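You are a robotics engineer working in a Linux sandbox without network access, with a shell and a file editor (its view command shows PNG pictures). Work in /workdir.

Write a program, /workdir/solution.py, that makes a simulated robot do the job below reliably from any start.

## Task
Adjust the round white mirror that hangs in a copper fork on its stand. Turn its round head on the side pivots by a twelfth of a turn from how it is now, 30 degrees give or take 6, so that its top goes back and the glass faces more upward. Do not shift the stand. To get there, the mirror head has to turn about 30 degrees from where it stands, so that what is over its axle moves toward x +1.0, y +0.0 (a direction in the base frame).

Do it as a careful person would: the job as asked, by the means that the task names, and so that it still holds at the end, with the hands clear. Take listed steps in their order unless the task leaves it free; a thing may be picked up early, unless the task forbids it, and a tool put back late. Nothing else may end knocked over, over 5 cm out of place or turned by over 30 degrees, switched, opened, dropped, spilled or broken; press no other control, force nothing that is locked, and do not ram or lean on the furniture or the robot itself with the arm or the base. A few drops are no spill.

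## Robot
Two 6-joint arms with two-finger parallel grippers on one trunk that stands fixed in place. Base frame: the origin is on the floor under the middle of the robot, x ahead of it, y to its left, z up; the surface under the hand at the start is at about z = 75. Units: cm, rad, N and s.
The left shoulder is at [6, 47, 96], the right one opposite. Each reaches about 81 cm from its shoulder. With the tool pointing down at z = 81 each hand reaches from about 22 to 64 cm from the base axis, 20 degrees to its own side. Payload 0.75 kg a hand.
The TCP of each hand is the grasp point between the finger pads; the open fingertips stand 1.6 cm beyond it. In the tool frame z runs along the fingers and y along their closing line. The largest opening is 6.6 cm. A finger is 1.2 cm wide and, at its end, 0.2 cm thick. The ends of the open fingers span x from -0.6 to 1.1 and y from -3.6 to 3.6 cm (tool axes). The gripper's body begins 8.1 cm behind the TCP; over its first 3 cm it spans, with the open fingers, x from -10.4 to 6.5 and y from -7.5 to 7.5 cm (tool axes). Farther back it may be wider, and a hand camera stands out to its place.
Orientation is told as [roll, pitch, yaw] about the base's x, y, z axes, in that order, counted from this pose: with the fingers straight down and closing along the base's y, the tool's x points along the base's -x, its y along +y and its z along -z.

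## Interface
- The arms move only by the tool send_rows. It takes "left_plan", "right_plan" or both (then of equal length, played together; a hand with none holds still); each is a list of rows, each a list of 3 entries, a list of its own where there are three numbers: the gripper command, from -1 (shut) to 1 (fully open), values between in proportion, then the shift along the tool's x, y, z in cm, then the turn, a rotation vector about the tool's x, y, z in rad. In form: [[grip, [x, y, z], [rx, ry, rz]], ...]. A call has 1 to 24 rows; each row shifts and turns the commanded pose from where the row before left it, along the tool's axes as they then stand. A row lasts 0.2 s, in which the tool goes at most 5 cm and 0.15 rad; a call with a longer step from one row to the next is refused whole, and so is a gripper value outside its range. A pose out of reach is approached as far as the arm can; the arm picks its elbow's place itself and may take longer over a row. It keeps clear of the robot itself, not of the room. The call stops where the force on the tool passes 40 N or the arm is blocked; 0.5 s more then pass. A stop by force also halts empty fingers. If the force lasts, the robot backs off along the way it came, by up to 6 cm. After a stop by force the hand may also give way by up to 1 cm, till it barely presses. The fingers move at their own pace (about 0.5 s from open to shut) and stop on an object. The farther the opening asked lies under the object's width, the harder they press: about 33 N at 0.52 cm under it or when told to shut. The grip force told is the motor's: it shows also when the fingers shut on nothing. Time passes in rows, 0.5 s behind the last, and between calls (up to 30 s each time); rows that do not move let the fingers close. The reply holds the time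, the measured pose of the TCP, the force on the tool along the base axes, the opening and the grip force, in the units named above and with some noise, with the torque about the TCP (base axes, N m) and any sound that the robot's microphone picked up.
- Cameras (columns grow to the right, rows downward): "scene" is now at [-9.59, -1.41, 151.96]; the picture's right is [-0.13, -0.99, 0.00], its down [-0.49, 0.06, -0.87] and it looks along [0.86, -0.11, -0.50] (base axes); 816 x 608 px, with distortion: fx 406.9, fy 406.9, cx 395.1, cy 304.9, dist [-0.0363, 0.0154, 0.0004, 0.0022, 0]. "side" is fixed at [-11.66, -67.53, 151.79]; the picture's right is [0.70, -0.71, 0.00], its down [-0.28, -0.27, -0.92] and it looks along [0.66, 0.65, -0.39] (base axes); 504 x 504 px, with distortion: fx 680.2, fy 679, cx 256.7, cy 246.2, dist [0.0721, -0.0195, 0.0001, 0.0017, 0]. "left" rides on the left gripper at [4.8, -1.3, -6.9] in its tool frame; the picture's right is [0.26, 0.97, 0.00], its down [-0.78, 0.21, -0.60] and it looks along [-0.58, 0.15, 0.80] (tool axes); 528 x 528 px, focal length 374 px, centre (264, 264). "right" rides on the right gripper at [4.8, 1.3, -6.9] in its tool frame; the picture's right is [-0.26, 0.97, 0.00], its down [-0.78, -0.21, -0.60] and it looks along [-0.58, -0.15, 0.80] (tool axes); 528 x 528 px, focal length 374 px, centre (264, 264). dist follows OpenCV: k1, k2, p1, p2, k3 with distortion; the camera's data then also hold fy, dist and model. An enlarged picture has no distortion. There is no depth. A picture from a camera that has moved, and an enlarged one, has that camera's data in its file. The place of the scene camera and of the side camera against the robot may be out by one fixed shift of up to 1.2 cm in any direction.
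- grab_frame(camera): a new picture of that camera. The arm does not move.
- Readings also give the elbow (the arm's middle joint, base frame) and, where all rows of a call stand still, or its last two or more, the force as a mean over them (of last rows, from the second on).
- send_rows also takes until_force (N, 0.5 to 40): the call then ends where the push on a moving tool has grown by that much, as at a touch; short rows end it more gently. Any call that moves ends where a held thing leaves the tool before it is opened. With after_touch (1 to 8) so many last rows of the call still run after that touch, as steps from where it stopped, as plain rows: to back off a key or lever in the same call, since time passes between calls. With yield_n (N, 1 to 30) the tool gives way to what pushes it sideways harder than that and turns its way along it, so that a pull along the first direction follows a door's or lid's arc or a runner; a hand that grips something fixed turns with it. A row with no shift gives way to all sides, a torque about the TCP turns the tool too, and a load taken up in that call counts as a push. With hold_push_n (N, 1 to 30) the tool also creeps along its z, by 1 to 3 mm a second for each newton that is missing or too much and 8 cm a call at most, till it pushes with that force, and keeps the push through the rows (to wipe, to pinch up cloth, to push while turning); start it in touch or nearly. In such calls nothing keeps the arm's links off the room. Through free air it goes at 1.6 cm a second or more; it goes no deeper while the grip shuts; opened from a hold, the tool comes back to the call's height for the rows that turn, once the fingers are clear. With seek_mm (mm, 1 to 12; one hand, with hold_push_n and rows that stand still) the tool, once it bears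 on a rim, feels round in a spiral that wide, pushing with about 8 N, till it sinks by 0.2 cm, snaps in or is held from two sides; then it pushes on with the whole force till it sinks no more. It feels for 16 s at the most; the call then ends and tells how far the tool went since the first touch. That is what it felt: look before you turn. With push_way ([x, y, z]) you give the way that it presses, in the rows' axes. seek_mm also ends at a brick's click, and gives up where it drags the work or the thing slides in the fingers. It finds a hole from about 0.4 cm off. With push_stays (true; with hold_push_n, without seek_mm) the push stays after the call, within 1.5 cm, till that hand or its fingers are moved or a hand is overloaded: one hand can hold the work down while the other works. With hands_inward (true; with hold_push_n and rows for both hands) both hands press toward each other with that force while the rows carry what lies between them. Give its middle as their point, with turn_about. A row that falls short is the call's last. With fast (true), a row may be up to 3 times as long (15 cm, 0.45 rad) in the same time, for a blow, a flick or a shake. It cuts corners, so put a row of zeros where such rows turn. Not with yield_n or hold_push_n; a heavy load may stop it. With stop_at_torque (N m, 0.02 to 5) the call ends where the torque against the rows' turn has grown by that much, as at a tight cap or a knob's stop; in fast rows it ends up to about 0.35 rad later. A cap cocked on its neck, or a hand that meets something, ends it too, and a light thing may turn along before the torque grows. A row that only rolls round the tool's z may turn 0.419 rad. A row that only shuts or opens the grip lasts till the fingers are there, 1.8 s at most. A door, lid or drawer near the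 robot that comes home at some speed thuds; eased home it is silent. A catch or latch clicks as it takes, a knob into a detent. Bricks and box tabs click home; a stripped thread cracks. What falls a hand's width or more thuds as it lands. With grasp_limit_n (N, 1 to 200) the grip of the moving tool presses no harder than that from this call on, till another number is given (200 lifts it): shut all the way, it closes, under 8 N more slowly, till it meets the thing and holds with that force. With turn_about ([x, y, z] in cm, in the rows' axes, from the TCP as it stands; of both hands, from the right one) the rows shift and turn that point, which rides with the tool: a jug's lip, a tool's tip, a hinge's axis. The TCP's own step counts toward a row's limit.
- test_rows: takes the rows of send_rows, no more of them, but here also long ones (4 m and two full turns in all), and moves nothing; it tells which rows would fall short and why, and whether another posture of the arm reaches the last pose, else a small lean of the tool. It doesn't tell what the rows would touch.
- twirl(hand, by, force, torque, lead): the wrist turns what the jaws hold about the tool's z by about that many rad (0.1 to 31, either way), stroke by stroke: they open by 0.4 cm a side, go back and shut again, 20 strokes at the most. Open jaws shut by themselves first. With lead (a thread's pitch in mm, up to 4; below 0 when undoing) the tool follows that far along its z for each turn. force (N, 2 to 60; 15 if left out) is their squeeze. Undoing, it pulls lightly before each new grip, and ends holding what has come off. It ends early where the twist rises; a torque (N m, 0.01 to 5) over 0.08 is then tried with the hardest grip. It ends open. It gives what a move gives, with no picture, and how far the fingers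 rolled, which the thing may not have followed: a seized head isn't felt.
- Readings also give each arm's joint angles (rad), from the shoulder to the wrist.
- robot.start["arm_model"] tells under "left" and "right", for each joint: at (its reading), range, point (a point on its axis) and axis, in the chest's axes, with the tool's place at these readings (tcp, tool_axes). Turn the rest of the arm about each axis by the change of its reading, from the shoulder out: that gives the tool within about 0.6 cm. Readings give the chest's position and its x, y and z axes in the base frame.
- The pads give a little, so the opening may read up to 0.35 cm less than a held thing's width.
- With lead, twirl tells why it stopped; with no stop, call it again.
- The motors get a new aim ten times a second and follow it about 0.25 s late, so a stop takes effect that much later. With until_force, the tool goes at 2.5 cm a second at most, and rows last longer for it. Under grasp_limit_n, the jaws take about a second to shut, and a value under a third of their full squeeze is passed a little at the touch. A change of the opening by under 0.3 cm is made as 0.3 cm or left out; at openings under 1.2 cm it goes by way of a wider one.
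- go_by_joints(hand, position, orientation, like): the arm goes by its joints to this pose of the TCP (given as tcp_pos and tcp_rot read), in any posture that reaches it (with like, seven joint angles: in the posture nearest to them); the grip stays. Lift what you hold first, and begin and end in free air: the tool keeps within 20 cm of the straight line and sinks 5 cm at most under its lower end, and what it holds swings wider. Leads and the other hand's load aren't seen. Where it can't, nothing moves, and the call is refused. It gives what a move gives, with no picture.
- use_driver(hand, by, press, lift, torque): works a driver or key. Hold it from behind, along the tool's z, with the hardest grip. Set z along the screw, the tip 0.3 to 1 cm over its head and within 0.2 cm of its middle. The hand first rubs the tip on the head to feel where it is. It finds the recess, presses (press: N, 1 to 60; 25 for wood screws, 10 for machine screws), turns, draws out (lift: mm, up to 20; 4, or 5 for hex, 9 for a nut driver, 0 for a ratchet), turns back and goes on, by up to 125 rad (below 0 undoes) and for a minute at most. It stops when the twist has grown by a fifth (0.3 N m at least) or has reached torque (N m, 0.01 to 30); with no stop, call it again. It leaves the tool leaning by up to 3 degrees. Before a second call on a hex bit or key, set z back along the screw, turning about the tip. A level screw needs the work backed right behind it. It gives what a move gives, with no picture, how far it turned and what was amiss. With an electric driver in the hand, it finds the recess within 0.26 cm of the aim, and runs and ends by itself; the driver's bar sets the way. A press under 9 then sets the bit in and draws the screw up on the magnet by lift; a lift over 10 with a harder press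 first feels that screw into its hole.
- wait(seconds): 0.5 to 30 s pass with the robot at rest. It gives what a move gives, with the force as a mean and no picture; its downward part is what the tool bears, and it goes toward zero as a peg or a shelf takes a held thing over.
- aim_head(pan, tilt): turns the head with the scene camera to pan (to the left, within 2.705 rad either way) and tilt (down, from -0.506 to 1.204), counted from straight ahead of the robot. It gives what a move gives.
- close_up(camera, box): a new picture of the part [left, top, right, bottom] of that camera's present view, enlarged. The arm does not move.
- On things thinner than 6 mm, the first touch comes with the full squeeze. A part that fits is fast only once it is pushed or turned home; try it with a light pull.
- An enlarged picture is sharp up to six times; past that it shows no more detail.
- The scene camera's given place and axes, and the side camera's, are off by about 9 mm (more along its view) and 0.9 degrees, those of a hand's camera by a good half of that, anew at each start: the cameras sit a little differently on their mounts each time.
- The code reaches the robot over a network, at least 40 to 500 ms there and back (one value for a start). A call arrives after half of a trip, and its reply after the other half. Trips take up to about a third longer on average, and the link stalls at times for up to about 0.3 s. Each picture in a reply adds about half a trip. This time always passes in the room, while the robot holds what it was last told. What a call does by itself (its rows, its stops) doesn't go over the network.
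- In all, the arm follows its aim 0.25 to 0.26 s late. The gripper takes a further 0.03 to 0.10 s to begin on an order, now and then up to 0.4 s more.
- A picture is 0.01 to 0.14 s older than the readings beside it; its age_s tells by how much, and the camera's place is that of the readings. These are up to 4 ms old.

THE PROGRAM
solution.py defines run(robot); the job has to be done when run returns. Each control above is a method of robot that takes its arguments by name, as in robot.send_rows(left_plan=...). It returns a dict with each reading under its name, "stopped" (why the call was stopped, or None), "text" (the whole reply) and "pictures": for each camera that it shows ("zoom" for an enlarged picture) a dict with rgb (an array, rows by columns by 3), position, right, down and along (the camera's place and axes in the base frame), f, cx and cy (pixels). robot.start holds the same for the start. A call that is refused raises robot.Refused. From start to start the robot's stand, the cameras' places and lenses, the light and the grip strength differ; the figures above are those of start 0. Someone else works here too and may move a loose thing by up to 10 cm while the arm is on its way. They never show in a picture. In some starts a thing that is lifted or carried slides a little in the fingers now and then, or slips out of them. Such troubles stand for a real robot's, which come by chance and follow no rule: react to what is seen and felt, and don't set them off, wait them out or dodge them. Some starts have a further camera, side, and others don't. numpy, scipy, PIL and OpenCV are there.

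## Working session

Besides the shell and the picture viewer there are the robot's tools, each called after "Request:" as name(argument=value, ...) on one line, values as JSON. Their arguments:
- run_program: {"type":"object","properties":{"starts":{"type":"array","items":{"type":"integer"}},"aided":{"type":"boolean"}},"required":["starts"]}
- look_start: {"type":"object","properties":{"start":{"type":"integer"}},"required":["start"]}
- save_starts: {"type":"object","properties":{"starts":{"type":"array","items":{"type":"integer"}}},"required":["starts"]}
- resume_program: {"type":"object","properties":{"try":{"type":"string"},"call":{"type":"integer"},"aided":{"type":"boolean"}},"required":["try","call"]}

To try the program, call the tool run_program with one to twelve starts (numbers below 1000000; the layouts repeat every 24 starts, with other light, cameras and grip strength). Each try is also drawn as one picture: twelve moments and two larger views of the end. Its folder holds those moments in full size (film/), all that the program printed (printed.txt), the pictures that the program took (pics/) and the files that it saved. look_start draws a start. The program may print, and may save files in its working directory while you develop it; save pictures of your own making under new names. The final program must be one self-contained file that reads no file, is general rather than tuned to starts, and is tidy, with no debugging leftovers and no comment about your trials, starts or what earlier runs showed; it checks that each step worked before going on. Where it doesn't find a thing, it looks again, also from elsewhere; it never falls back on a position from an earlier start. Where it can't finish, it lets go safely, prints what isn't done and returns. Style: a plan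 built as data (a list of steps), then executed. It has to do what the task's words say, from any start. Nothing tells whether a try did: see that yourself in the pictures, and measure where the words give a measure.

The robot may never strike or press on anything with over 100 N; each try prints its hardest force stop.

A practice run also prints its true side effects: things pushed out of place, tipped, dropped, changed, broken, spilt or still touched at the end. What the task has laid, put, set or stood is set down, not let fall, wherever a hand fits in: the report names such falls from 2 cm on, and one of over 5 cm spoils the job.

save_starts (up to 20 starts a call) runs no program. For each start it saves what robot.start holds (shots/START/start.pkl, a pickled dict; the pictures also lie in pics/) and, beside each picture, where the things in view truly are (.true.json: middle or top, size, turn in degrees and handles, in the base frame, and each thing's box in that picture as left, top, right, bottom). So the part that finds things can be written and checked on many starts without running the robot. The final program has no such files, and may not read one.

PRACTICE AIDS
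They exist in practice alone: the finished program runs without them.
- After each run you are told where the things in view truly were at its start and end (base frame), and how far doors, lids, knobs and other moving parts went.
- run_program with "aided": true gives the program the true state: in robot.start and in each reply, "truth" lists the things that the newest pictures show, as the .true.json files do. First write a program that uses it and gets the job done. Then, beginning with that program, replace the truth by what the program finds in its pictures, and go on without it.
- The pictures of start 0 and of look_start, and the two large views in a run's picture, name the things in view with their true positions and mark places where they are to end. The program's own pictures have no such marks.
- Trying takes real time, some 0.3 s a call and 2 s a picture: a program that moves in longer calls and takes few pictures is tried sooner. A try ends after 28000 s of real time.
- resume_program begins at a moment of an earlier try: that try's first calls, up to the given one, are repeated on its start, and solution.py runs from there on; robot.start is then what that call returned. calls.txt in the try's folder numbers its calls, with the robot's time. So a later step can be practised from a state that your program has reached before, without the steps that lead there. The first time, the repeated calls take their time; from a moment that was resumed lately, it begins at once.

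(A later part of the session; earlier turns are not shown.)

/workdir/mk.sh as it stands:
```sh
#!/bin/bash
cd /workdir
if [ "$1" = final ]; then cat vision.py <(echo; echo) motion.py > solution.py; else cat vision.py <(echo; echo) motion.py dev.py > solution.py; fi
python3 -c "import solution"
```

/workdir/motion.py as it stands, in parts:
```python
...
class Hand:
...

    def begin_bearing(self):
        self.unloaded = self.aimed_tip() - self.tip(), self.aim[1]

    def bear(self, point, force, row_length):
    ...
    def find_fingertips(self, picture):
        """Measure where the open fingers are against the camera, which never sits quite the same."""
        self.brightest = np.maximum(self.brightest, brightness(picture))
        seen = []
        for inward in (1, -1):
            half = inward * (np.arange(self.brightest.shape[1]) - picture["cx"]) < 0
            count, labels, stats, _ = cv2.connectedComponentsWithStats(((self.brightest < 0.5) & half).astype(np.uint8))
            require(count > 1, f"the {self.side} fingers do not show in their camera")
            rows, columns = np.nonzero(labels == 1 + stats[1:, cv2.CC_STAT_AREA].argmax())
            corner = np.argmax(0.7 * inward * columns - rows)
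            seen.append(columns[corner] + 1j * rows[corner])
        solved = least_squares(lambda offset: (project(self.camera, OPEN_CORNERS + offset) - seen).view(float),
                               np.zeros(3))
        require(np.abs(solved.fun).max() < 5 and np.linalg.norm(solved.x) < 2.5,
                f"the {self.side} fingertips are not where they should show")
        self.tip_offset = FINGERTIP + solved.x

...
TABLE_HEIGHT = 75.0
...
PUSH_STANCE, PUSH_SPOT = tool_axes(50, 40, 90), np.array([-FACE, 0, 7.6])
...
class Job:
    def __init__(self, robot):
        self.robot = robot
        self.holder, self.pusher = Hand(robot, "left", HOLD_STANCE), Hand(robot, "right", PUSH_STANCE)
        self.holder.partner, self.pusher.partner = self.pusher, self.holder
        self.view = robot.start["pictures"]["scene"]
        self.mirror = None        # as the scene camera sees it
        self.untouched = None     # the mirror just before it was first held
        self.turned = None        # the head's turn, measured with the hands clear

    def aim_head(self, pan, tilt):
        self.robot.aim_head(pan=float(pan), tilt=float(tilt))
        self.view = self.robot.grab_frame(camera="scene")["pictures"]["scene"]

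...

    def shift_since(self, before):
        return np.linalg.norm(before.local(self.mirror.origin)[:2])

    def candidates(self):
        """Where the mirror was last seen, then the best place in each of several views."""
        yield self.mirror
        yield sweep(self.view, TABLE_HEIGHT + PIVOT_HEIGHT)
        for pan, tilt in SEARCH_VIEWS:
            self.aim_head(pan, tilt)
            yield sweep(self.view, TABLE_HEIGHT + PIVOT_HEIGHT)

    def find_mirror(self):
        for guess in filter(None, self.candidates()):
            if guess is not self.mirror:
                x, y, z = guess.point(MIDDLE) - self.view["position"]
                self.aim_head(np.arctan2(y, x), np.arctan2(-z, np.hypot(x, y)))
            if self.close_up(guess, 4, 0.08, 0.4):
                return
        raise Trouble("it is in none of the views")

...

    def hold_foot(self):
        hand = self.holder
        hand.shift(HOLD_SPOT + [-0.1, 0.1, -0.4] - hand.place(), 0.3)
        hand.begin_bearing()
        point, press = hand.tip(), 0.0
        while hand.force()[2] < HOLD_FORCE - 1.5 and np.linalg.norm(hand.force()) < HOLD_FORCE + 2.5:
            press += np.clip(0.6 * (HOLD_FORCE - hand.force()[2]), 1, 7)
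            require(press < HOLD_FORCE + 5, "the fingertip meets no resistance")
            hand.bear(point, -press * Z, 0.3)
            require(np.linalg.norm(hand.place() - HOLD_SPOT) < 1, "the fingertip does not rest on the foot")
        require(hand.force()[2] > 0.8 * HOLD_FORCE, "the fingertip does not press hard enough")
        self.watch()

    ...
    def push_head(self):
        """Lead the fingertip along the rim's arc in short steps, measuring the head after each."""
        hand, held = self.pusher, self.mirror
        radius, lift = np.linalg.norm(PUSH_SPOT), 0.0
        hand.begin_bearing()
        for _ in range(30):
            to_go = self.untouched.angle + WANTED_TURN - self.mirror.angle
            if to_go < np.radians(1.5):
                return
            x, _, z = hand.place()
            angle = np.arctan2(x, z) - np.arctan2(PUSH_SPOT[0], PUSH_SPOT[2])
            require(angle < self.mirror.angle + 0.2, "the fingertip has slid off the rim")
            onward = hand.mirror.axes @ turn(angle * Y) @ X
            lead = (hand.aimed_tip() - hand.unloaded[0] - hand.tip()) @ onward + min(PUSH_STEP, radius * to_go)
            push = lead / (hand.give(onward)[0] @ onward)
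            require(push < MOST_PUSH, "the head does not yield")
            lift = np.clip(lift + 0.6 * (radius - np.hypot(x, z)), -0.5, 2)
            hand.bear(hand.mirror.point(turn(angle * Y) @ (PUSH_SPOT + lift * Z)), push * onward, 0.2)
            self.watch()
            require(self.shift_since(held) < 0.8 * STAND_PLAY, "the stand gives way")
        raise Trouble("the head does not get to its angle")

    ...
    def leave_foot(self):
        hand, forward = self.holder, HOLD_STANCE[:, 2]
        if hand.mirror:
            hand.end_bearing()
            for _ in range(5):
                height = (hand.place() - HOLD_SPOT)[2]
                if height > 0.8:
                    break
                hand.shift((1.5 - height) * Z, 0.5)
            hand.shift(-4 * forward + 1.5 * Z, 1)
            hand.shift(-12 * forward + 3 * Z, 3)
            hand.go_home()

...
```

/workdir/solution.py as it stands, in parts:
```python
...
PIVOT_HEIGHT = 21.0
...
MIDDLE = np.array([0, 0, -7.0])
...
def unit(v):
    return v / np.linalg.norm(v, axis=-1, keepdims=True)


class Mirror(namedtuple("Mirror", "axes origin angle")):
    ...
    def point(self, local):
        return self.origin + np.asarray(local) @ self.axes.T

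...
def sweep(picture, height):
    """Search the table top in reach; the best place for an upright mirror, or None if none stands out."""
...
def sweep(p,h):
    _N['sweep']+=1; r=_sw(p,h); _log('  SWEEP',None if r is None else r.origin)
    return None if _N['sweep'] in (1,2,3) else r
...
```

Request:
run_program(starts=[0,1,2], aided=true)

```text
start 0: the program ran to its end; ended at 205 s after 121 calls; force stops 0; side effects: none; picture: runs/018_start0/film.png
truly, at the start (base frame, cm): mirror head middle [51.2, -5.0, 96.0], turned to 0.0 degrees (shut 0.0, open 50.0); lid middle [55.0, 68.5, 87.7], turned -78.0 degrees
truly, at the end (base frame, cm): mirror head middle [51.4, -5.1, 96.0], turned to 32.3 degrees (shut 0.0, open 50.0); lid middle [55.0, 68.5, 87.7], turned -78.0 degrees
truly, parts that move: mirror head turns from 0 (shut) to 50 (open) degrees: 0 at the start, 0 to 32.3 on the way, 32.3 at the end; powder compact lid turns from 0 (shut) to 125 (open) degrees: 110 at the start, 110 to 110 on the way, 110 at the end; mirror light button slides from 0 (shut) to 2 (open) mm: -0 at the start, -0 to -0 on the way, -0 at the end; locking flap turns from 0 (shut) to 100 (open) degrees: -0 at the start, -0 to -0 on the way, -0 at the end
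Could not bring the left fingertip over the foot: the scene camera has lost the mirror.
Could not push the head back: injected at 17 degrees.
Done: the head has turned back by 32.8 degrees, and the stand is 0.3 cm from where it was.

start 1: the program ran to its end; ended at 191 s after 116 calls; force stops 0; side effects: none; picture: runs/018_start1/film.png
truly, at the start (base frame, cm): mirror head middle [46.2, -10.0, 96.0], turned to 0.0 degrees (shut 0.0, open 50.0); lid middle [50.0, 63.5, 87.7], turned -78.0 degrees; rinsing dish middle [47.5, 53.0, 77.3], turned -90.0 degrees; micellar water bottle middle [50.0, 63.5, 81.6], turned -78.0 degrees; lid middle [55.5, 41.5, 79.8], turned -70.0 degrees
truly, at the end (base frame, cm): mirror head middle [46.2, -9.9, 96.0], turned to 31.9 degrees (shut 0.0, open 50.0); lid middle [50.0, 63.5, 87.7], turned -78.0 degrees; rinsing dish middle [47.5, 53.0, 77.3], turned -90.0 degrees; micellar water bottle middle [50.0, 63.5, 81.6], turned -78.0 degrees; lid middle [55.5, 41.5, 79.8], turned -70.0 degrees
truly, parts that move: mirror head turns from 0 (shut) to 50 (open) degrees: 0 at the start, 0 to 31.9 on the way, 31.9 at the end; powder compact lid turns from 0 (shut) to 125 (open) degrees: 110 at the start, 110 to 110 on the way, 110 at the end; mirror light button slides from 0 (shut) to 2 (open) mm: -0 at the start, -0 to -0 on the way, -0 at the end; locking flap turns from 0 (shut) to 100 (open) degrees: -0 at the start, -0 to -0 on the way, -0 at the end
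Could not bring the left fingertip over the foot: injected.
Could not push the head back: injected at 17 degrees.
Done: the head has turned back by 32.6 degrees, and the stand is 0.1 cm from where it was.

start 2: the program ran to its end; ended at 213 s after 117 calls; force stops 0; side effects: none; picture: runs/018_start2/film.png
truly, at the start (base frame, cm): mirror head middle [46.2, -5.0, 96.0], turned to 0.0 degrees (shut 0.0, open 50.0); lid middle [50.0, 68.5, 87.7], turned -78.0 degrees; lid middle [55.5, 46.5, 79.8], turned -70.0 degrees; rinsing dish middle [47.5, 58.0, 77.3], turned -90.0 degrees
truly, at the end (base frame, cm): mirror head middle [46.3, -5.1, 96.0], turned to 29.2 degrees (shut 0.0, open 50.0); lid middle [50.0, 68.5, 87.7], turned -78.0 degrees; lid middle [55.5, 46.5, 79.8], turned -70.0 degrees; rinsing dish middle [47.5, 58.0, 77.3], turned -90.0 degrees; swatch tile middle [47.0, 36.0, 75.3], turned -86.0 degrees
truly, parts that move: mirror head turns from 0 (shut) to 50 (open) degrees: 0 at the start, 0 to 29.2 on the way, 29.2 at the end; powder compact lid turns from 0 (shut) to 125 (open) degrees: 110 at the start, 110 to 110 on the way, 110 at the end; mirror light button slides from 0 (shut) to 2 (open) mm: -0 at the start, -0 to -0 on the way, -0 at the end; locking flap turns from 0 (shut) to 100 (open) degrees: -0 at the start, -0 to -0 on the way, -0 at the end
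Could not bring the left fingertip over the foot: injected.
Could not push the head back: injected at 17 degrees.
Done: the head has turned back by 29.7 degrees, and the stand is 0.1 cm from where it was.
```

```bash
cd /workdir && for s in 0 1 2; do echo start $s; grep -E "SWEEP|LOOK" runs/018_start$s/log.txt | cut -c1-110; done; tac runs/018_start0/log.txt | sed '/LOOK right/q' | tac | grep -E "^r " | cut -c1-180 | head -14
```

```text
start 0
  SWEEP [51.  -4.5 96. ]
  SWEEP [51.5 -4.  96. ]
  SWEEP [52. -5. 96.]
  SWEEP [50.5 -4.  96. ]
  LOOK left 152 0.64 ang -0.3 tip [-11.43  26.56   8.09] skew [-2.8  3.9  2.5] off [-0.36 -0.43 -0.05]
  LOOK left 77 0.65 ang -0.3 tip [-10.22   3.25 -12.52] skew [-2.3  3.6  2.7] off [-0.36 -0.43 -0.05]
  SWEEP [51.5 -4.  96. ]
  LOOK left 207 0.64 ang -0.1 tip [-10.35  22.42  11.91] skew [-2.8  3.7  2.3] off [-0.36 -0.43 -0.05]
  LOOK left 66 0.63 ang -0.1 tip [-10.78   3.09 -12.65] skew [-2.3  3.5  2.5] off [-0.36 -0.43 -0.05]
  LOOK right 248 0.68 ang -1.0 tip [-18.82   0.59  10.85] skew [ 4.1  1.8 -2.8] off [-0.16 -0.09 -0.27]
  LOOK right 169 0.64 ang -0.8 tip [-6.63  0.26  8.79] skew [ 4.1  1.  -3.7] off [-0.16 -0.09 -0.27]
  LOOK left 185 0.69 ang 18.9 tip [-6.17 18.25  7.44] skew [-2.9  3.5  2.7] off [-0.36 -0.43 -0.05]
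  LOOK left 69 0.66 ang 18.9 tip [-10.69   3.49 -12.65] skew [-2.4  3.3  2.8] off [-0.36 -0.43 -0.05]
  LOOK right 250 0.75 ang 18.5 tip [-22.59  -2.7   15.03] skew [ 4.2  2.3 -2.4] off [-0.16 -0.09 -0.27]
  LOOK right 99 0.69 ang 18.3 tip [-3.59  0.57 10.35] skew [ 4.   1.4 -3.5] off [-0.16 -0.09 -0.27]
start 1
  SWEEP [46. -9. 96.]
  SWEEP [46. -9. 96.]
  SWEEP [45.5 -9.  96. ]
  SWEEP [46.5 -9.5 96. ]
  SWEEP [46. -9. 96.]
  LOOK left 161 0.58 ang 0.8 tip [-5.45 17.23  6.95] skew [-2.8  6.1  4.4] off [-0.22 -0.01  0.21]
  LOOK left 62 0.62 ang 0.8 tip [-11.24   3.6  -12.9 ] skew [-2.1  5.7  4.6] off [-0.22 -0.01  0.21]
  LOOK right 240 0.69 ang -1.4 tip [-17.26   0.26   9.98] skew [2.1 0.1 0.4] off [-0.65 -0.27  0.18]
  LOOK right 186 0.65 ang -0.8 tip [-7.02  0.03  8.55] skew [ 2.4 -1.2 -1.4] off [-0.65 -0.27  0.18]
  LOOK left 155 0.59 ang 20.2 tip [-5.21 17.61  6.79] skew [-3.   6.4  4.7] off [-0.25  0.01  0.24]
  LOOK left 63 0.64 ang 20.2 tip [-11.6    3.61 -12.85] skew [-2.3  5.7  4.8] off [-0.25  0.01  0.24]
  LOOK right 234 0.72 ang 19.9 tip [-21.04  -3.26  14.25] skew [1.6 0.5 0.9] off [-0.65 -0.27  0.18]
  LOOK right 97 0.66 ang 19.6 tip [-4.01  0.74 10.09] skew [ 2.2 -0.4 -0.8] off [-0.65 -0.27  0.18]
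start 2
  SWEEP [47.  -5.5 96. ]
  SWEEP [47.  -5.5 96. ]
  SWEEP [47.  -6.5 96. ]
  SWEEP [46.5 -5.5 96. ]
  LOOK left 51 0.14 ang -2.3 tip [-5.68 17.32  7.44] skew [0. 0. 0.] off [-0.04  0.09 -0.36]
  SWEEP [47.  -5.5 96. ]
  LOOK left 133 0.59 ang -0.8 tip [-3.86 19.25  5.58] skew [ 4.2 -5.8 -4.2] off [-0.04  0.09 -0.36]
  LOOK left 89 0.65 ang -0.8 tip [ -9.41   5.69 -12.35] skew [ 2.8 -4.6 -4.5] off [-0.04  0.09 -0.36]
  LOOK right 270 0.74 ang -0.9 tip [-18.11  -0.17  10.76] skew [-2.9 -1.6  2.5] off [ 0.45 -0.26 -0.01]
  LOOK right 178 0.66 ang -0.3 tip [-5.91 -0.68  9.01] skew [-3.  -1.4  2.7] off [ 0.45 -0.26 -0.01]
  LOOK left 147 0.56 ang 18.0 tip [-3.4  19.24  5.25] skew [ 4.3 -5.8 -4.4] off [-0.04  0.09 -0.36]
  LOOK left 83 0.66 ang 18.0 tip [ -9.49   5.65 -12.47] skew [ 2.9 -4.7 -4.8] off [-0.04  0.09 -0.36]
  LOOK right 249 0.75 ang 17.5 tip [-22.15  -3.12  15.06] skew [-2.9 -1.3  2.4] off [ 0.45 -0.26 -0.01]
  LOOK right 83 0.64 ang 17.6 tip [-2.68 -0.64 10.37] skew [-3.  -1.4  3.1] off [ 0.45 -0.26 -0.01]
r shift settle 161.5 tip [-0.54  0.02  8.11] lead [ 0.13 -0.01  0.49] [ 1. -1.  0.] F [-15. -11.  -4.] Fl [-4.  6. 35.] TRUE 19.0 [51.4, -5.1, 96.0] yaw 0.0 tilt 0 
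r shift settle 163.0 tip [0.77 0.02 7.8 ] lead [ 0.13 -0.03  0.43] [ 1. -0.  0.] F [-16. -12.  -6.] Fl [-4.  5. 34.] TRUE 19.0 [51.4, -5.1, 96.0] yaw 0.0 tilt 0 
r bear _b 164.8 tip [ 1.32 -0.44  7.59] lead [ 0.11 -0.03  0.2 ] [ 1. -1. -0.] F [-7. -5.  1.] Fl [-2.  6. 36.] TRUE 19.0 [51.4, -5.1, 96.0] yaw 0.0 tilt 0 
r bear _b 167.2 tip [ 1.54 -0.3   7.37] lead [ 0.46 -0.2   0.19] [ 0. -1. -0.] F [-19. -12.  -5.] Fl [-3.  4. 35.] TRUE 19.0 [51.4, -5.1, 96.0] yaw 0.0 tilt 0 
r bear _b 169.7 tip [ 1.58 -0.    7.35] lead [ 0.98 -0.73  0.03] [ 0. -1. -1.] F [-22. -13.  -3.] Fl [-2.  4. 35.] TRUE 19.1 [51.4, -5.1, 96.0] yaw 0.0 tilt 0 
r bear _b 172.0 tip [1.67 0.08 7.33] lead [ 1.44 -1.18 -0.17] [-0. -1. -2.] F [-24. -11.  -2.] Fl [-2.  2. 34.] TRUE 19.7 [51.4, -5.1, 96.0] yaw 0.0 tilt 0 
r bear _b 174.3 tip [ 2.13 -0.14  7.12] lead [ 1.5  -1.32 -0.21] [-0. -1. -2.] F [-24. -10.   0.] Fl [-2.  2. 36.] TRUE 23.5 [51.4, -5.1, 96.0] yaw 0.0 tilt 0 
r bear _b 176.4 tip [ 2.79 -0.16  6.93] lead [ 1.32 -1.31 -0.36] [-0. -0. -2.] F [-25. -12.  -1.] Fl [-1.  2. 34.] TRUE 28.5 [51.4, -5.1, 96.0] yaw 0.0 tilt 0 
r bear _b 178.6 tip [ 3.23 -0.13  6.74] lead [ 1.06 -0.94 -0.23] [-0. -0. -1.] F [-26. -12.  -1.] Fl [-1.  2. 34.] TRUE 32.1 [51.4, -5.1, 96.0] yaw 1.0 tilt 0 
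r bear _b 180.8 tip [ 3.36 -0.02  6.96] lead [-0.   -0.15  0.21] [ 1. -0. -0.] F [3. 2. 7.] Fl [-2.  3. 35.] TRUE 32.3 [51.4, -5.1, 96.0] yaw 1.0 tilt 0 
r shift leave_r 182.7 tip [ 0.97 -0.85  9.08] lead [-0.61 -0.3   2.1 ] [ 1. -1.  0.] F [18. 12.  2.] Fl [-1.  2. 35.] TRUE 32.3 [51.4, -5.1, 96.0] yaw 1.0 tilt 0 
r shift leave_r 184.7 tip [-4.13 -8.63 13.86] lead [-0.5  -0.53  1.32] [ 1. -1. -0.] F [13. 11.  5.] Fl [-1.  2. 34.] TRUE 32.3 [51.4, -5.1, 96.0] yaw 1.0 tilt 0 
r go_hom leave_r 188.0 tip [-21.43 -41.16  17.11] lead [-0.56 -0.22  0.04] [-0. -0.  0.] F [12.  1.  8.] Fl [-2.  2. 35.] TRUE 32.3 [51.4, -5.1, 96.0] yaw 1.0 tilt 0 
```

```bash
cd /workdir && for d in runs/01[4-8]_start*; do echo -n "$(grep -c 'l shift settle' $d/log.txt)/$(grep -c 'r shift settle' $d/log.txt) "; done; echo; python3 - <<'E'
m=open('motion.py').read()
def rep(a,b):
    global m
    assert m.count(a)==1,a
    m=m.replace(a,b)
rep('''        yield sweep(self.view, TABLE_HEIGHT + PIVOT_HEIGHT)
        for pan''','''        for pan''')
rep('''            if guess is not self.mirror:
                x, y, z = guess.point(MIDDLE) - self.view["position"]
                self.aim_head(np.arctan2(y, x), np.arctan2(-z, np.hypot(x, y)))
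''','''            ray = unit(guess.point(MIDDLE) - self.view["position"])
            if ray @ self.view["along"] < 0.97:
                self.aim_head(np.arctan2(ray[1], ray[0]), -np.arcsin(ray[2]))
''')
rep('''        self.view = robot.start["pictures"]["scene"]
        self.mirror = None        # as the scene camera sees it
''','''        self.view = None          # the scene camera's picture since the robot's head last turned
        self.mirror = None        # as the scene camera sees it
''')
rep("if to_go < np.radians(1.5):","if to_go < np.radians(2):")
rep('''            count, labels, stats, _ = cv2.connectedComponentsWithStats(((self.brightest < 0.5) & half).astype(np.uint8))
''','''            dark = (self.brightest < 0.5) & half
            count, labels, stats, _ = cv2.connectedComponentsWithStats(dark.astype(np.uint8))
''')
rep('''    def shift_since(self, before):
''','''    def shift_since(self, before):
        """How far the pivots have moved over the table."""
''')
rep('''    def begin_bearing(self):
''','''    def begin_bearing(self):
        """Note how the aim leads the fingertip while it is still unloaded."""
''')
rep('''    def hold_foot(self):
''','''    def hold_foot(self):
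        """Touch down, then build up the force in steps."""
''')
rep('''            angle = np.arctan2(x, z) - np.arctan2(PUSH_SPOT[0], PUSH_SPOT[2])
''','''            angle = np.arctan2(x, z) - np.arctan2(PUSH_SPOT[0], PUSH_SPOT[2])   # how far round the fingertip is
''')
rep('''            lift = np.clip(lift + 0.6 * (radius - np.hypot(x, z)), -0.5, 2)
''','''            lift = np.clip(lift + 0.6 * (radius - np.hypot(x, z)), -0.5, 2)   # keeps it from sliding down the face
''')
rep('''            for _ in range(5):
                height''','''            for _ in range(5):   # straight up until it is clear, so as not to drag the stand
                height''')
open('motion.py','w').write(m)
E
./mk.sh final; awk 'length>120{print FILENAME": "FNR}' solution.py; python3 -m pyflakes solution.py 2>&1 | head; sed -n '/^# -* the job/,$p' solution.py
```

```text
1/2 0/0 1/2 1/2 1/2 1/2 1/2 1/2 1/2 1/2 1/2 1/2 1/2 1/2 1/2 1/2 1/2 1/2 1/2 1/2 1/2 1/2 1/2 1/2 2/4 3/6 1/2 2/4 2/4 2/4 2/4 
python3.13: No module named pyflakes
# ---------------------------------------------------------------- the job

TABLE_HEIGHT = 75.0
SEARCH_VIEWS = [(0, 0.75), (0.45, 0.6), (-0.45, 0.6)]   # pan and tilt of the robot's head
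WANTED_TURN, TURN_TOLERANCE = np.radians(30), np.radians(6)
ATTEMPTS = 4

# Stances and spots are in the mirror's frame. The holder presses beside the button, near the foot's
# front edge; the pusher bears on the white ring over the glass.
HOLD_STANCE, HOLD_SPOT = tool_axes(-20, 46, 135), np.array([-6.0, 2.5, FOOT_PROFILE[0][1]])
PUSH_STANCE, PUSH_SPOT = tool_axes(50, 40, 90), np.array([-FACE, 0, 7.6])
HOLD_VIEWS = [([-2, 0, -15], 38), ([-6, 2, -13], 42)]
PUSH_VIEWS = [([0, 0, -4], 34), ([-1, -4, -2], 38)]
HOLD_FORCE, MOST_PUSH = 34.0, 26.0      # both leave room for the joints' friction under the 40 N stop
PUSH_STEP = 0.6
STAND_PLAY = 1.0


class Job:
    def __init__(self, robot):
        self.robot = robot
        self.holder, self.pusher = Hand(robot, "left", HOLD_STANCE), Hand(robot, "right", PUSH_STANCE)
        self.holder.partner, self.pusher.partner = self.pusher, self.holder
        self.view = None          # the scene camera's picture since the robot's head last turned
        self.mirror = None        # as the scene camera sees it
        self.untouched = None     # the mirror just before it was first held
        self.turned = None        # the head's turn, measured with the hands clear

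    def aim_head(self, pan, tilt):
        self.robot.aim_head(pan=float(pan), tilt=float(tilt))
        self.view = self.robot.grab_frame(camera="scene")["pictures"]["scene"]

    def close_up(self, guess, shift, twist, tilt):
        """Measure the mirror in an enlarged picture of the scene camera; tells whether it was there."""
        height, width = self.view["rgb"].shape[:2]
        middle = guess.point(MIDDLE)
        centre = project(self.view, middle)
        half = 17 * self.view["f"] / np.linalg.norm(middle - self.view["position"]) * (width / height + 1j)
        box = np.clip(np.array([centre - half, centre + half]).view(float), 0, [width, height] * 2)
        picture = self.robot.close_up(camera="scene", box=[int(edge) for edge in box])["pictures"]["zoom"]
        found = fit(picture, guess, shift, twist, tilt)
        seen = found.agreement > 0.4 and found.score > 80
        if seen:
            self.mirror = found.mirror
        return seen

    def watch(self):
        """Follow the mirror while the hands are at it, looking more widely if it is lost."""
        require(self.close_up(self.mirror, 1, 0.02, 0.08) or self.close_up(self.mirror, 2, 0.04, 0.3),
                "the scene camera has lost the mirror")

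    def shift_since(self, before):
        """How far the pivots have moved over the table."""
        return np.linalg.norm(before.local(self.mirror.origin)[:2])

    def candidates(self):
        """Where the mirror was last seen, then the best place in each of several views."""
        yield self.mirror
        for pan, tilt in SEARCH_VIEWS:
            self.aim_head(pan, tilt)
            yield sweep(self.view, TABLE_HEIGHT + PIVOT_HEIGHT)

    def find_mirror(self):
        for guess in filter(None, self.candidates()):
            ray = unit(guess.point(MIDDLE) - self.view["position"])
            if ray @ self.view["along"] < 0.97:
                self.aim_head(np.arctan2(ray[1], ray[0]), -np.arcsin(ray[2]))
            if self.close_up(guess, 4, 0.08, 0.4):
                return
        raise Trouble("it is in none of the views")

    def reach_foot(self):
        hand, forward = self.holder, HOLD_STANCE[:, 2]
        hand.survey(self.mirror, HOLD_VIEWS)
        hand.approach(HOLD_SPOT - 7 * forward + 2.5 * Z, 2.5)
        hand.look(hand.picture(), 3, 0.02, 0.01)
        self.watch()
        hand.grip = SHUT
        hand.approach(HOLD_SPOT - forward + 2 * Z, 1)
        before = self.mirror
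        self.watch()
        require(self.shift_since(before) < 0.4, "the mirror has moved")
        self.untouched = self.untouched or self.mirror
        hand.settle(HOLD_SPOT + 0.7 * Z, 0.6)

    def hold_foot(self):
        """Touch down, then build up the force in steps."""
        hand = self.holder
        hand.shift(HOLD_SPOT + [-0.1, 0.1, -0.4] - hand.place(), 0.3)
        hand.begin_bearing()
        point, press = hand.tip(), 0.0
        while hand.force()[2] < HOLD_FORCE - 1.5 and np.linalg.norm(hand.force()) < HOLD_FORCE + 2.5:
            press += np.clip(0.6 * (HOLD_FORCE - hand.force()[2]), 1, 7)
            require(press < HOLD_FORCE + 5, "the fingertip meets no resistance")
            hand.bear(point, -press * Z, 0.3)
            require(np.linalg.norm(hand.place() - HOLD_SPOT) < 1, "the fingertip does not rest on the foot")
        require(hand.force()[2] > 0.8 * HOLD_FORCE, "the fingertip does not press hard enough")
        self.watch()

    def reach_rim(self):
        hand = self.pusher

        def before_rim(gap):
            return turn(hand.mirror.angle * Y) @ (PUSH_SPOT - gap * X)

        hand.survey(self.mirror, PUSH_VIEWS)
        hand.approach(before_rim(5) + 2 * Z, 2)
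        hand.look(hand.picture(), 3, 0.02, 0.02)
        hand.grip = SHUT
        hand.settle(before_rim(2), 1.2)
        hand.settle(before_rim(0.7), 0.6)

    def push_head(self):
        """Lead the fingertip along the rim's arc in short steps, measuring the head after each."""
        hand, held = self.pusher, self.mirror
        radius, lift = np.linalg.norm(PUSH_SPOT), 0.0
        hand.begin_bearing()
        for _ in range(30):
            to_go = self.untouched.angle + WANTED_TURN - self.mirror.angle
            if to_go < np.radians(2):
                return
            x, _, z = hand.place()
            angle = np.arctan2(x, z) - np.arctan2(PUSH_SPOT[0], PUSH_SPOT[2])   # how far round the fingertip is
            require(angle < self.mirror.angle + 0.2, "the fingertip has slid off the rim")
            onward = hand.mirror.axes @ turn(angle * Y) @ X
            lead = (hand.aimed_tip() - hand.unloaded[0] - hand.tip()) @ onward + min(PUSH_STEP, radius * to_go)
            push = lead / (hand.give(onward)[0] @ onward)
            require(push < MOST_PUSH, "the head does not yield")
            lift = np.clip(lift + 0.6 * (radius - np.hypot(x, z)), -0.5, 2)   # keeps it from sliding down the face
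            hand.bear(hand.mirror.point(turn(angle * Y) @ (PUSH_SPOT + lift * Z)), push * onward, 0.2)
            self.watch()
            require(self.shift_since(held) < 0.8 * STAND_PLAY, "the stand gives way")
        raise Trouble("the head does not get to its angle")

    def leave_rim(self):
        hand = self.pusher
        if hand.mirror:
            hand.end_bearing()
            hand.shift(np.array([-3, -1, 4]), 1)
            hand.shift(np.array([-5, -8, 4]), 2)
            hand.go_home()

    def leave_foot(self):
        hand, forward = self.holder, HOLD_STANCE[:, 2]
        if hand.mirror:
            hand.end_bearing()
            for _ in range(5):   # straight up until it is clear, so as not to drag the stand
                height = (hand.place() - HOLD_SPOT)[2]
                if height > 0.8:
                    break
                hand.shift((1.5 - height) * Z, 0.5)
            hand.shift(-4 * forward + 1.5 * Z, 1)
            hand.shift(-12 * forward + 3 * Z, 3)
            hand.go_home()

    def measure_turn(self):
        self.turned = None
        if self.untouched:
            self.find_mirror()
            self.turned = self.mirror.angle - self.untouched.angle

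    def worth_another_attempt(self):
        if self.turned is None or self.holder.mirror or self.pusher.mirror:
            return True
        return self.turned < WANTED_TURN - TURN_TOLERANCE / 2 and self.shift_since(self.untouched) < STAND_PLAY

    def report(self):
        if self.turned is None:
            return "Not done: no turn of the mirror's head could be measured."
        shift = self.shift_since(self.untouched)
        done = abs(self.turned - WANTED_TURN) < TURN_TOLERANCE and shift < STAND_PLAY
        return (f"{'Done' if done else 'Not done'}: the head has turned back by {np.degrees(self.turned):.1f} "
                f"degrees, and the stand is {shift:.1f} cm from where it was.")


Step = namedtuple("Step", "name action even_after_trouble")

PLAN = [
    Step("find the mirror", Job.find_mirror, False),
    Step("bring the left fingertip over the foot", Job.reach_foot, False),
    Step("hold the foot down", Job.hold_foot, False),
    Step("bring the right fingertip before the rim", Job.reach_rim, False),
    Step("push the head back", Job.push_head, False),
    Step("take the right hand away", Job.leave_rim, True),
    Step("take the left hand away", Job.leave_foot, True),
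    Step("measure the turn", Job.measure_turn, True),
]


def execute(plan, job):
    all_well = True
    for step in plan:
        if all_well or step.even_after_trouble:
            try:
                step.action(job)
            except (Trouble, job.robot.Refused) as trouble:
                print(f"Could not {step.name}: {trouble}.")
                all_well = False


def run(robot):
    job = Job(robot)
    for _ in range(ATTEMPTS):
        execute(PLAN, job)
        if not job.worth_another_attempt():
            break
    print(job.report())
```

Request:
run_program(starts=[48,49,50,51,52,53,54,55,56,57,58,59])

```text
start 48: the program ran to its end; ended at 92 s after 57 calls; force stops 0; side effects: none; picture: runs/019_start48/film.png
truly, at the start (base frame, cm): mirror head middle [51.2, -5.0, 96.0], turned to 0.0 degrees (shut 0.0, open 50.0); lid middle [55.0, 68.5, 87.7], turned -78.0 degrees
truly, at the end (base frame, cm): mirror head middle [51.4, -5.1, 96.0], turned to 28.9 degrees (shut 0.0, open 50.0); lid middle [55.0, 68.5, 87.7], turned -78.0 degrees
truly, parts that move: mirror head turns from 0 (shut) to 50 (open) degrees: 0 at the start, 0 to 28.9 on the way, 28.9 at the end; powder compact lid turns from 0 (shut) to 125 (open) degrees: 110 at the start, 110 to 110 on the way, 110 at the end; mirror light button slides from 0 (shut) to 2 (open) mm: -0 at the start, -0 to -0 on the way, -0 at the end; locking flap turns from 0 (shut) to 100 (open) degrees: -0 at the start, -0 to -0 on the way, -0 at the end
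Done: the head has turned back by 29.5 degrees, and the stand is 0.2 cm from where it was.

start 49: the program ran to its end; ended at 84 s after 54 calls; force stops 0; side effects: none; picture: runs/019_start49/film.png
truly, at the start (base frame, cm): mirror head middle [46.2, -10.0, 96.0], turned to 0.0 degrees (shut 0.0, open 50.0); lid middle [50.0, 63.5, 87.7], turned -78.0 degrees; rinsing dish middle [47.5, 53.0, 77.3], turned -90.0 degrees; micellar water bottle middle [50.0, 63.5, 81.6], turned -78.0 degrees; lid middle [55.5, 41.5, 79.8], turned -70.0 degrees
truly, at the end (base frame, cm): mirror head middle [46.3, -10.0, 96.0], turned to 29.1 degrees (shut 0.0, open 50.0); lid middle [50.0, 63.5, 87.7], turned -78.0 degrees; rinsing dish middle [47.5, 53.0, 77.3], turned -90.0 degrees; micellar water bottle middle [50.0, 63.5, 81.6], turned -78.0 degrees; lid middle [55.5, 41.5, 79.8], turned -70.0 degrees
truly, parts that move: mirror head turns from 0 (shut) to 50 (open) degrees: 0 at the start, 0 to 29.1 on the way, 29.1 at the end; powder compact lid turns from 0 (shut) to 125 (open) degrees: 110 at the start, 110 to 110 on the way, 110 at the end; mirror light button slides from 0 (shut) to 2 (open) mm: -0 at the start, -0 to -0 on the way, -0 at the end; locking flap turns from 0 (shut) to 100 (open) degrees: -0 at the start, -0 to -0 on the way, -0 at the end
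Done: the head has turned back by 29.7 degrees, and the stand is 0.0 cm from where it was.

start 50: the program ran to its end; ended at 88 s after 57 calls; force stops 0; side effects: none; picture: runs/019_start50/film.png
truly, at the start (base frame, cm): mirror head middle [46.2, -5.0, 96.0], turned to 0.0 degrees (shut 0.0, open 50.0); lid middle [50.0, 68.5, 87.7], turned -78.0 degrees; lid middle [55.5, 46.5, 79.8], turned -70.0 degrees; rinsing dish middle [47.5, 58.0, 77.3], turned -90.0 degrees
truly, at the end (base frame, cm): mirror head middle [46.3, -5.1, 96.0], turned to 29.7 degrees (shut 0.0, open 50.0); lid middle [50.0, 68.5, 87.7], turned -78.0 degrees; lid middle [55.5, 46.5, 79.8], turned -70.0 degrees; rinsing dish middle [47.5, 58.0, 77.3], turned -90.0 degrees
truly, parts that move: mirror head turns from 0 (shut) to 50 (open) degrees: 0 at the start, 0 to 29.7 on the way, 29.7 at the end; powder compact lid turns from 0 (shut) to 125 (open) degrees: 110 at the start, 110 to 110 on the way, 110 at the end; mirror light button slides from 0 (shut) to 2 (open) mm: -0 at the start, -0 to -0 on the way, -0 at the end; locking flap turns from 0 (shut) to 100 (open) degrees: -0 at the start, -0 to -0 on the way, -0 at the end
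Done: the head has turned back by 30.5 degrees, and the stand is 0.2 cm from where it was.

start 51: the program ran to its end; ended at 80 s after 54 calls; force stops 0; side effects: none; picture: runs/019_start51/film.png
truly, at the start (base frame, cm): mirror head middle [51.2, -5.0, 96.0], turned to 0.0 degrees (shut 0.0, open 50.0); lid middle [55.0, 68.5, 87.7], turned -78.0 degrees
truly, at the end (base frame, cm): mirror head middle [51.2, -5.0, 96.0], turned to 30.8 degrees (shut 0.0, open 50.0); lid middle [55.0, 68.5, 87.7], turned -78.0 degrees
truly, parts that move: mirror head turns from 0 (shut) to 50 (open) degrees: 0 at the start, 0 to 30.8 on the way, 30.8 at the end; powder compact lid turns from 0 (shut) to 125 (open) degrees: 110 at the start, 110 to 110 on the way, 110 at the end; mirror light button slides from 0 (shut) to 2 (open) mm: -0 at the start, -0 to -0 on the way, -0 at the end; locking flap turns from 0 (shut) to 100 (open) degrees: -0 at the start, -0 to -0 on the way, -0 at the end
Done: the head has turned back by 31.3 degrees, and the stand is 0.0 cm from where it was.

start 52: the program ran to its end; ended at 80 s after 56 calls; force stops 0; side effects: none; picture: runs/019_start52/film.png
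truly, at the start (base frame, cm): mirror head middle [46.2, -10.0, 96.0], turned to 0.0 degrees (shut 0.0, open 50.0); lid middle [50.0, 63.5, 87.7], turned -78.0 degrees; rinsing dish middle [47.5, 53.0, 77.3], turned -90.0 degrees; micellar water bottle middle [50.0, 63.5, 81.6], turned -78.0 degrees; lid middle [55.5, 41.5, 79.8], turned -70.0 degrees
truly, at the end (base frame, cm): mirror head middle [46.3, -10.0, 96.0], turned to 29.5 degrees (shut 0.0, open 50.0); lid middle [50.0, 63.5, 87.7], turned -78.0 degrees; rinsing dish middle [47.5, 53.0, 77.3], turned -90.0 degrees; micellar water bottle middle [50.0, 63.5, 81.6], turned -78.0 degrees; lid middle [55.5, 41.5, 79.8], turned -70.0 degrees
truly, parts that move: mirror head turns from 0 (shut) to 50 (open) degrees: 0 at the start, 0 to 29.5 on the way, 29.5 at the end; powder compact lid turns from 0 (shut) to 125 (open) degrees: 110 at the start, 110 to 110 on the way, 110 at the end; mirror light button slides from 0 (shut) to 2 (open) mm: -0 at the start, -0 to -0 on the way, -0 at the end; locking flap turns from 0 (shut) to 100 (open) degrees: -0 at the start, -0 to -0 on the way, -0 at the end
Done: the head has turned back by 30.3 degrees, and the stand is 0.1 cm from where it was.

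start 53: the program ran to its end; ended at 80 s after 57 calls; force stops 0; side effects: none; picture: runs/019_start53/film.png
truly, at the start (base frame, cm): mirror head middle [46.2, -5.0, 96.0], turned to 0.0 degrees (shut 0.0, open 50.0); lid middle [50.0, 68.5, 87.7], turned -78.0 degrees; lid middle [55.5, 46.5, 79.8], turned -70.0 degrees; rinsing dish middle [47.5, 58.0, 77.3], turned -90.0 degrees
truly, at the end (base frame, cm): mirror head middle [46.2, -5.0, 96.0], turned to 31.5 degrees (shut 0.0, open 50.0); lid middle [50.0, 68.5, 87.7], turned -78.0 degrees; lid middle [55.5, 46.5, 79.8], turned -70.0 degrees; rinsing dish middle [47.5, 58.0, 77.3], turned -90.0 degrees
truly, parts that move: mirror head turns from 0 (shut) to 50 (open) degrees: 0 at the start, 0 to 31.5 on the way, 31.5 at the end; powder compact lid turns from 0 (shut) to 125 (open) degrees: 110 at the start, 110 to 110 on the way, 110 at the end; mirror light button slides from 0 (shut) to 2 (open) mm: -0 at the start, -0 to -0 on the way, -0 at the end; locking flap turns from 0 (shut) to 100 (open) degrees: -0 at the start, -0 to -0 on the way, -0 at the end
Done: the head has turned back by 32.1 degrees, and the stand is 0.0 cm from where it was.

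start 54: the program ran to its end; ended at 80 s after 53 calls; force stops 0; side effects: none; picture: runs/019_start54/film.png
truly, at the start (base frame, cm): mirror head middle [51.2, -5.0, 96.0], turned to 0.0 degrees (shut 0.0, open 50.0); lid middle [55.0, 68.5, 87.7], turned -78.0 degrees
truly, at the end (base frame, cm): mirror head middle [51.2, -5.0, 96.0], turned to 29.8 degrees (shut 0.0, open 50.0); lid middle [55.0, 68.5, 87.7], turned -78.0 degrees
truly, parts that move: mirror head turns from 0 (shut) to 50 (open) degrees: 0 at the start, 0 to 29.8 on the way, 29.8 at the end; powder compact lid turns from 0 (shut) to 125 (open) degrees: 110 at the start, 110 to 110 on the way, 110 at the end; mirror light button slides from 0 (shut) to 2 (open) mm: -0 at the start, -0 to -0 on the way, -0 at the end; locking flap turns from 0 (shut) to 100 (open) degrees: -0 at the start, -0 to -0 on the way, -0 at the end
Done: the head has turned back by 30.3 degrees, and the stand is 0.0 cm from where it was.

start 55: the program ran to its end; ended at 79 s after 55 calls; force stops 0; side effects: none; picture: runs/019_start55/film.png
truly, at the start (base frame, cm): mirror head middle [46.2, -10.0, 96.0], turned to 0.0 degrees (shut 0.0, open 50.0); lid middle [50.0, 63.5, 87.7], turned -78.0 degrees; rinsing dish middle [47.5, 53.0, 77.3], turned -90.0 degrees; micellar water bottle middle [50.0, 63.5, 81.6], turned -78.0 degrees; lid middle [55.5, 41.5, 79.8], turned -70.0 degrees
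truly, at the end (base frame, cm): mirror head middle [46.3, -10.0, 96.0], turned to 29.8 degrees (shut 0.0, open 50.0); lid middle [50.0, 63.5, 87.7], turned -78.0 degrees; rinsing dish middle [47.5, 53.0, 77.3], turned -90.0 degrees; micellar water bottle middle [50.0, 63.5, 81.6], turned -78.0 degrees; lid middle [55.5, 41.5, 79.8], turned -70.0 degrees
truly, parts that move: mirror head turns from 0 (shut) to 50 (open) degrees: 0 at the start, 0 to 29.8 on the way, 29.8 at the end; powder compact lid turns from 0 (shut) to 125 (open) degrees: 110 at the start, 110 to 110 on the way, 110 at the end; mirror light button slides from 0 (shut) to 2 (open) mm: -0 at the start, -0 to -0 on the way, -0 at the end; locking flap turns from 0 (shut) to 100 (open) degrees: -0 at the start, -0 to -0 on the way, -0 at the end
Done: the head has turned back by 30.5 degrees, and the stand is 0.0 cm from where it was.

start 56: the program ran to its end; ended at 76 s after 53 calls; force stops 0; side effects: none; picture: runs/019_start56/film.png
truly, at the start (base frame, cm): mirror head middle [46.2, -5.0, 96.0], turned to 0.0 degrees (shut 0.0, open 50.0); lid middle [55.5, 46.5, 79.8], turned -70.0 degrees; rinsing dish middle [47.5, 58.0, 77.3], turned -90.0 degrees
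truly, at the end (base frame, cm): mirror head middle [46.2, -5.0, 96.0], turned to 30.2 degrees (shut 0.0, open 50.0); lid middle [50.0, 68.5, 87.7], turned -78.0 degrees; lid middle [55.5, 46.5, 79.8], turned -70.0 degrees; rinsing dish middle [47.5, 58.0, 77.3], turned -90.0 degrees
truly, parts that move: mirror head turns from 0 (shut) to 50 (open) degrees: 0 at the start, 0 to 30.2 on the way, 30.2 at the end; powder compact lid turns from 0 (shut) to 125 (open) degrees: 110 at the start, 110 to 110 on the way, 110 at the end; mirror light button slides from 0 (shut) to 2 (open) mm: -0 at the start, -0 to -0 on the way, -0 at the end; locking flap turns from 0 (shut) to 100 (open) degrees: -0 at the start, -0 to -0 on the way, -0 at the end
Done: the head has turned back by 30.8 degrees, and the stand is 0.0 cm from where it was.

start 57: the program ran to its end; ended at 78 s after 53 calls; force stops 0; side effects: none; picture: runs/019_start57/film.png
truly, at the start (base frame, cm): mirror head middle [46.2, -10.0, 96.0], turned to 0.0 degrees (shut 0.0, open 50.0); lid middle [50.0, 63.5, 87.7], turned -78.0 degrees; rinsing dish middle [47.5, 53.0, 77.3], turned -90.0 degrees; micellar water bottle middle [50.0, 63.5, 81.6], turned -78.0 degrees; lid middle [55.5, 41.5, 79.8], turned -70.0 degrees
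truly, at the end (base frame, cm): mirror head middle [46.3, -10.0, 96.0], turned to 28.5 degrees (shut 0.0, open 50.0); lid middle [50.0, 63.5, 87.7], turned -78.0 degrees; rinsing dish middle [47.5, 53.0, 77.3], turned -90.0 degrees; micellar water bottle middle [50.0, 63.5, 81.6], turned -78.0 degrees; lid middle [55.5, 41.5, 79.8], turned -70.0 degrees
truly, parts that move: mirror head turns from 0 (shut) to 50 (open) degrees: 0 at the start, 0 to 28.5 on the way, 28.5 at the end; powder compact lid turns from 0 (shut) to 125 (open) degrees: 110 at the start, 110 to 110 on the way, 110 at the end; mirror light button slides from 0 (shut) to 2 (open) mm: -0 at the start, -0 to -0 on the way, -0 at the end; locking flap turns from 0 (shut) to 100 (open) degrees: -0 at the start, -0 to -0 on the way, -0 at the end
Done: the head has turned back by 29.4 degrees, and the stand is 0.1 cm from where it was.

start 58: the program ran to its end; ended at 76 s after 54 calls; force stops 0; side effects: none; picture: runs/019_start58/film.png
truly, at the start (base frame, cm): mirror head middle [46.2, -5.0, 96.0], turned to 0.0 degrees (shut 0.0, open 50.0); lid middle [50.0, 68.5, 87.7], turned -78.0 degrees; lid middle [55.5, 46.5, 79.8], turned -70.0 degrees; rinsing dish middle [47.5, 58.0, 77.3], turned -90.0 degrees
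truly, at the end (base frame, cm): mirror head middle [46.4, -5.1, 96.0], turned to 28.8 degrees (shut 0.0, open 50.0); lid middle [50.0, 68.5, 87.7], turned -78.0 degrees; lid middle [55.5, 46.5, 79.8], turned -70.0 degrees; rinsing dish middle [47.5, 58.0, 77.3], turned -90.0 degrees
truly, parts that move: mirror head turns from 0 (shut) to 50 (open) degrees: 0 at the start, 0 to 28.8 on the way, 28.8 at the end; powder compact lid turns from 0 (shut) to 125 (open) degrees: 110 at the start, 110 to 110 on the way, 110 at the end; mirror light button slides from 0 (shut) to 2 (open) mm: -0 at the start, -0 to -0 on the way, -0 at the end; locking flap turns from 0 (shut) to 100 (open) degrees: -0 at the start, -0 to -0 on the way, -0 at the end
Done: the head has turned back by 29.0 degrees, and the stand is 0.2 cm from where it was.

start 59: the program ran to its end; ended at 79 s after 52 calls; force stops 0; side effects: none; picture: runs/019_start59/film.png
truly, at the start (base frame, cm): mirror head middle [46.2, -10.0, 96.0], turned to 0.0 degrees (shut 0.0, open 50.0); lid middle [50.0, 63.5, 87.7], turned -78.0 degrees; rinsing dish middle [47.5, 53.0, 77.3], turned -90.0 degrees; micellar water bottle middle [50.0, 63.5, 81.6], turned -78.0 degrees; lid middle [55.5, 41.5, 79.8], turned -70.0 degrees
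truly, at the end (base frame, cm): mirror head middle [46.3, -10.1, 96.0], turned to 30.3 degrees (shut 0.0, open 50.0); lid middle [50.0, 63.5, 87.7], turned -78.0 degrees; rinsing dish middle [47.5, 53.0, 77.3], turned -90.0 degrees; micellar water bottle middle [50.0, 63.5, 81.6], turned -78.0 degrees; lid middle [55.5, 41.5, 79.8], turned -70.0 degrees
truly, parts that move: mirror head turns from 0 (shut) to 50 (open) degrees: 0 at the start, 0 to 30.3 on the way, 30.3 at the end; powder compact lid turns from 0 (shut) to 125 (open) degrees: 110 at the start, 110 to 110 on the way, 110 at the end; mirror light button slides from 0 (shut) to 2 (open) mm: -0 at the start, -0 to -0 on the way, -0 at the end; locking flap turns from 0 (shut) to 100 (open) degrees: -0 at the start, -0 to -0 on the way, -0 at the end
Done: the head has turned back by 30.6 degrees, and the stand is 0.1 cm from where it was.
```

```bash
cd /workdir && wc -l solution.py && cat vision.py <(echo; echo) motion.py | cmp - solution.py && echo same; grep -nE "open\(|pickle|truth|import |_log|start [0-9]" solution.py
```

```text
646 solution.py
same
7:from collections import namedtuple
9:import cv2
10:import numpy as np
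11:from scipy.optimize import least_squares
12:from scipy.spatial.transform import Rotation
```

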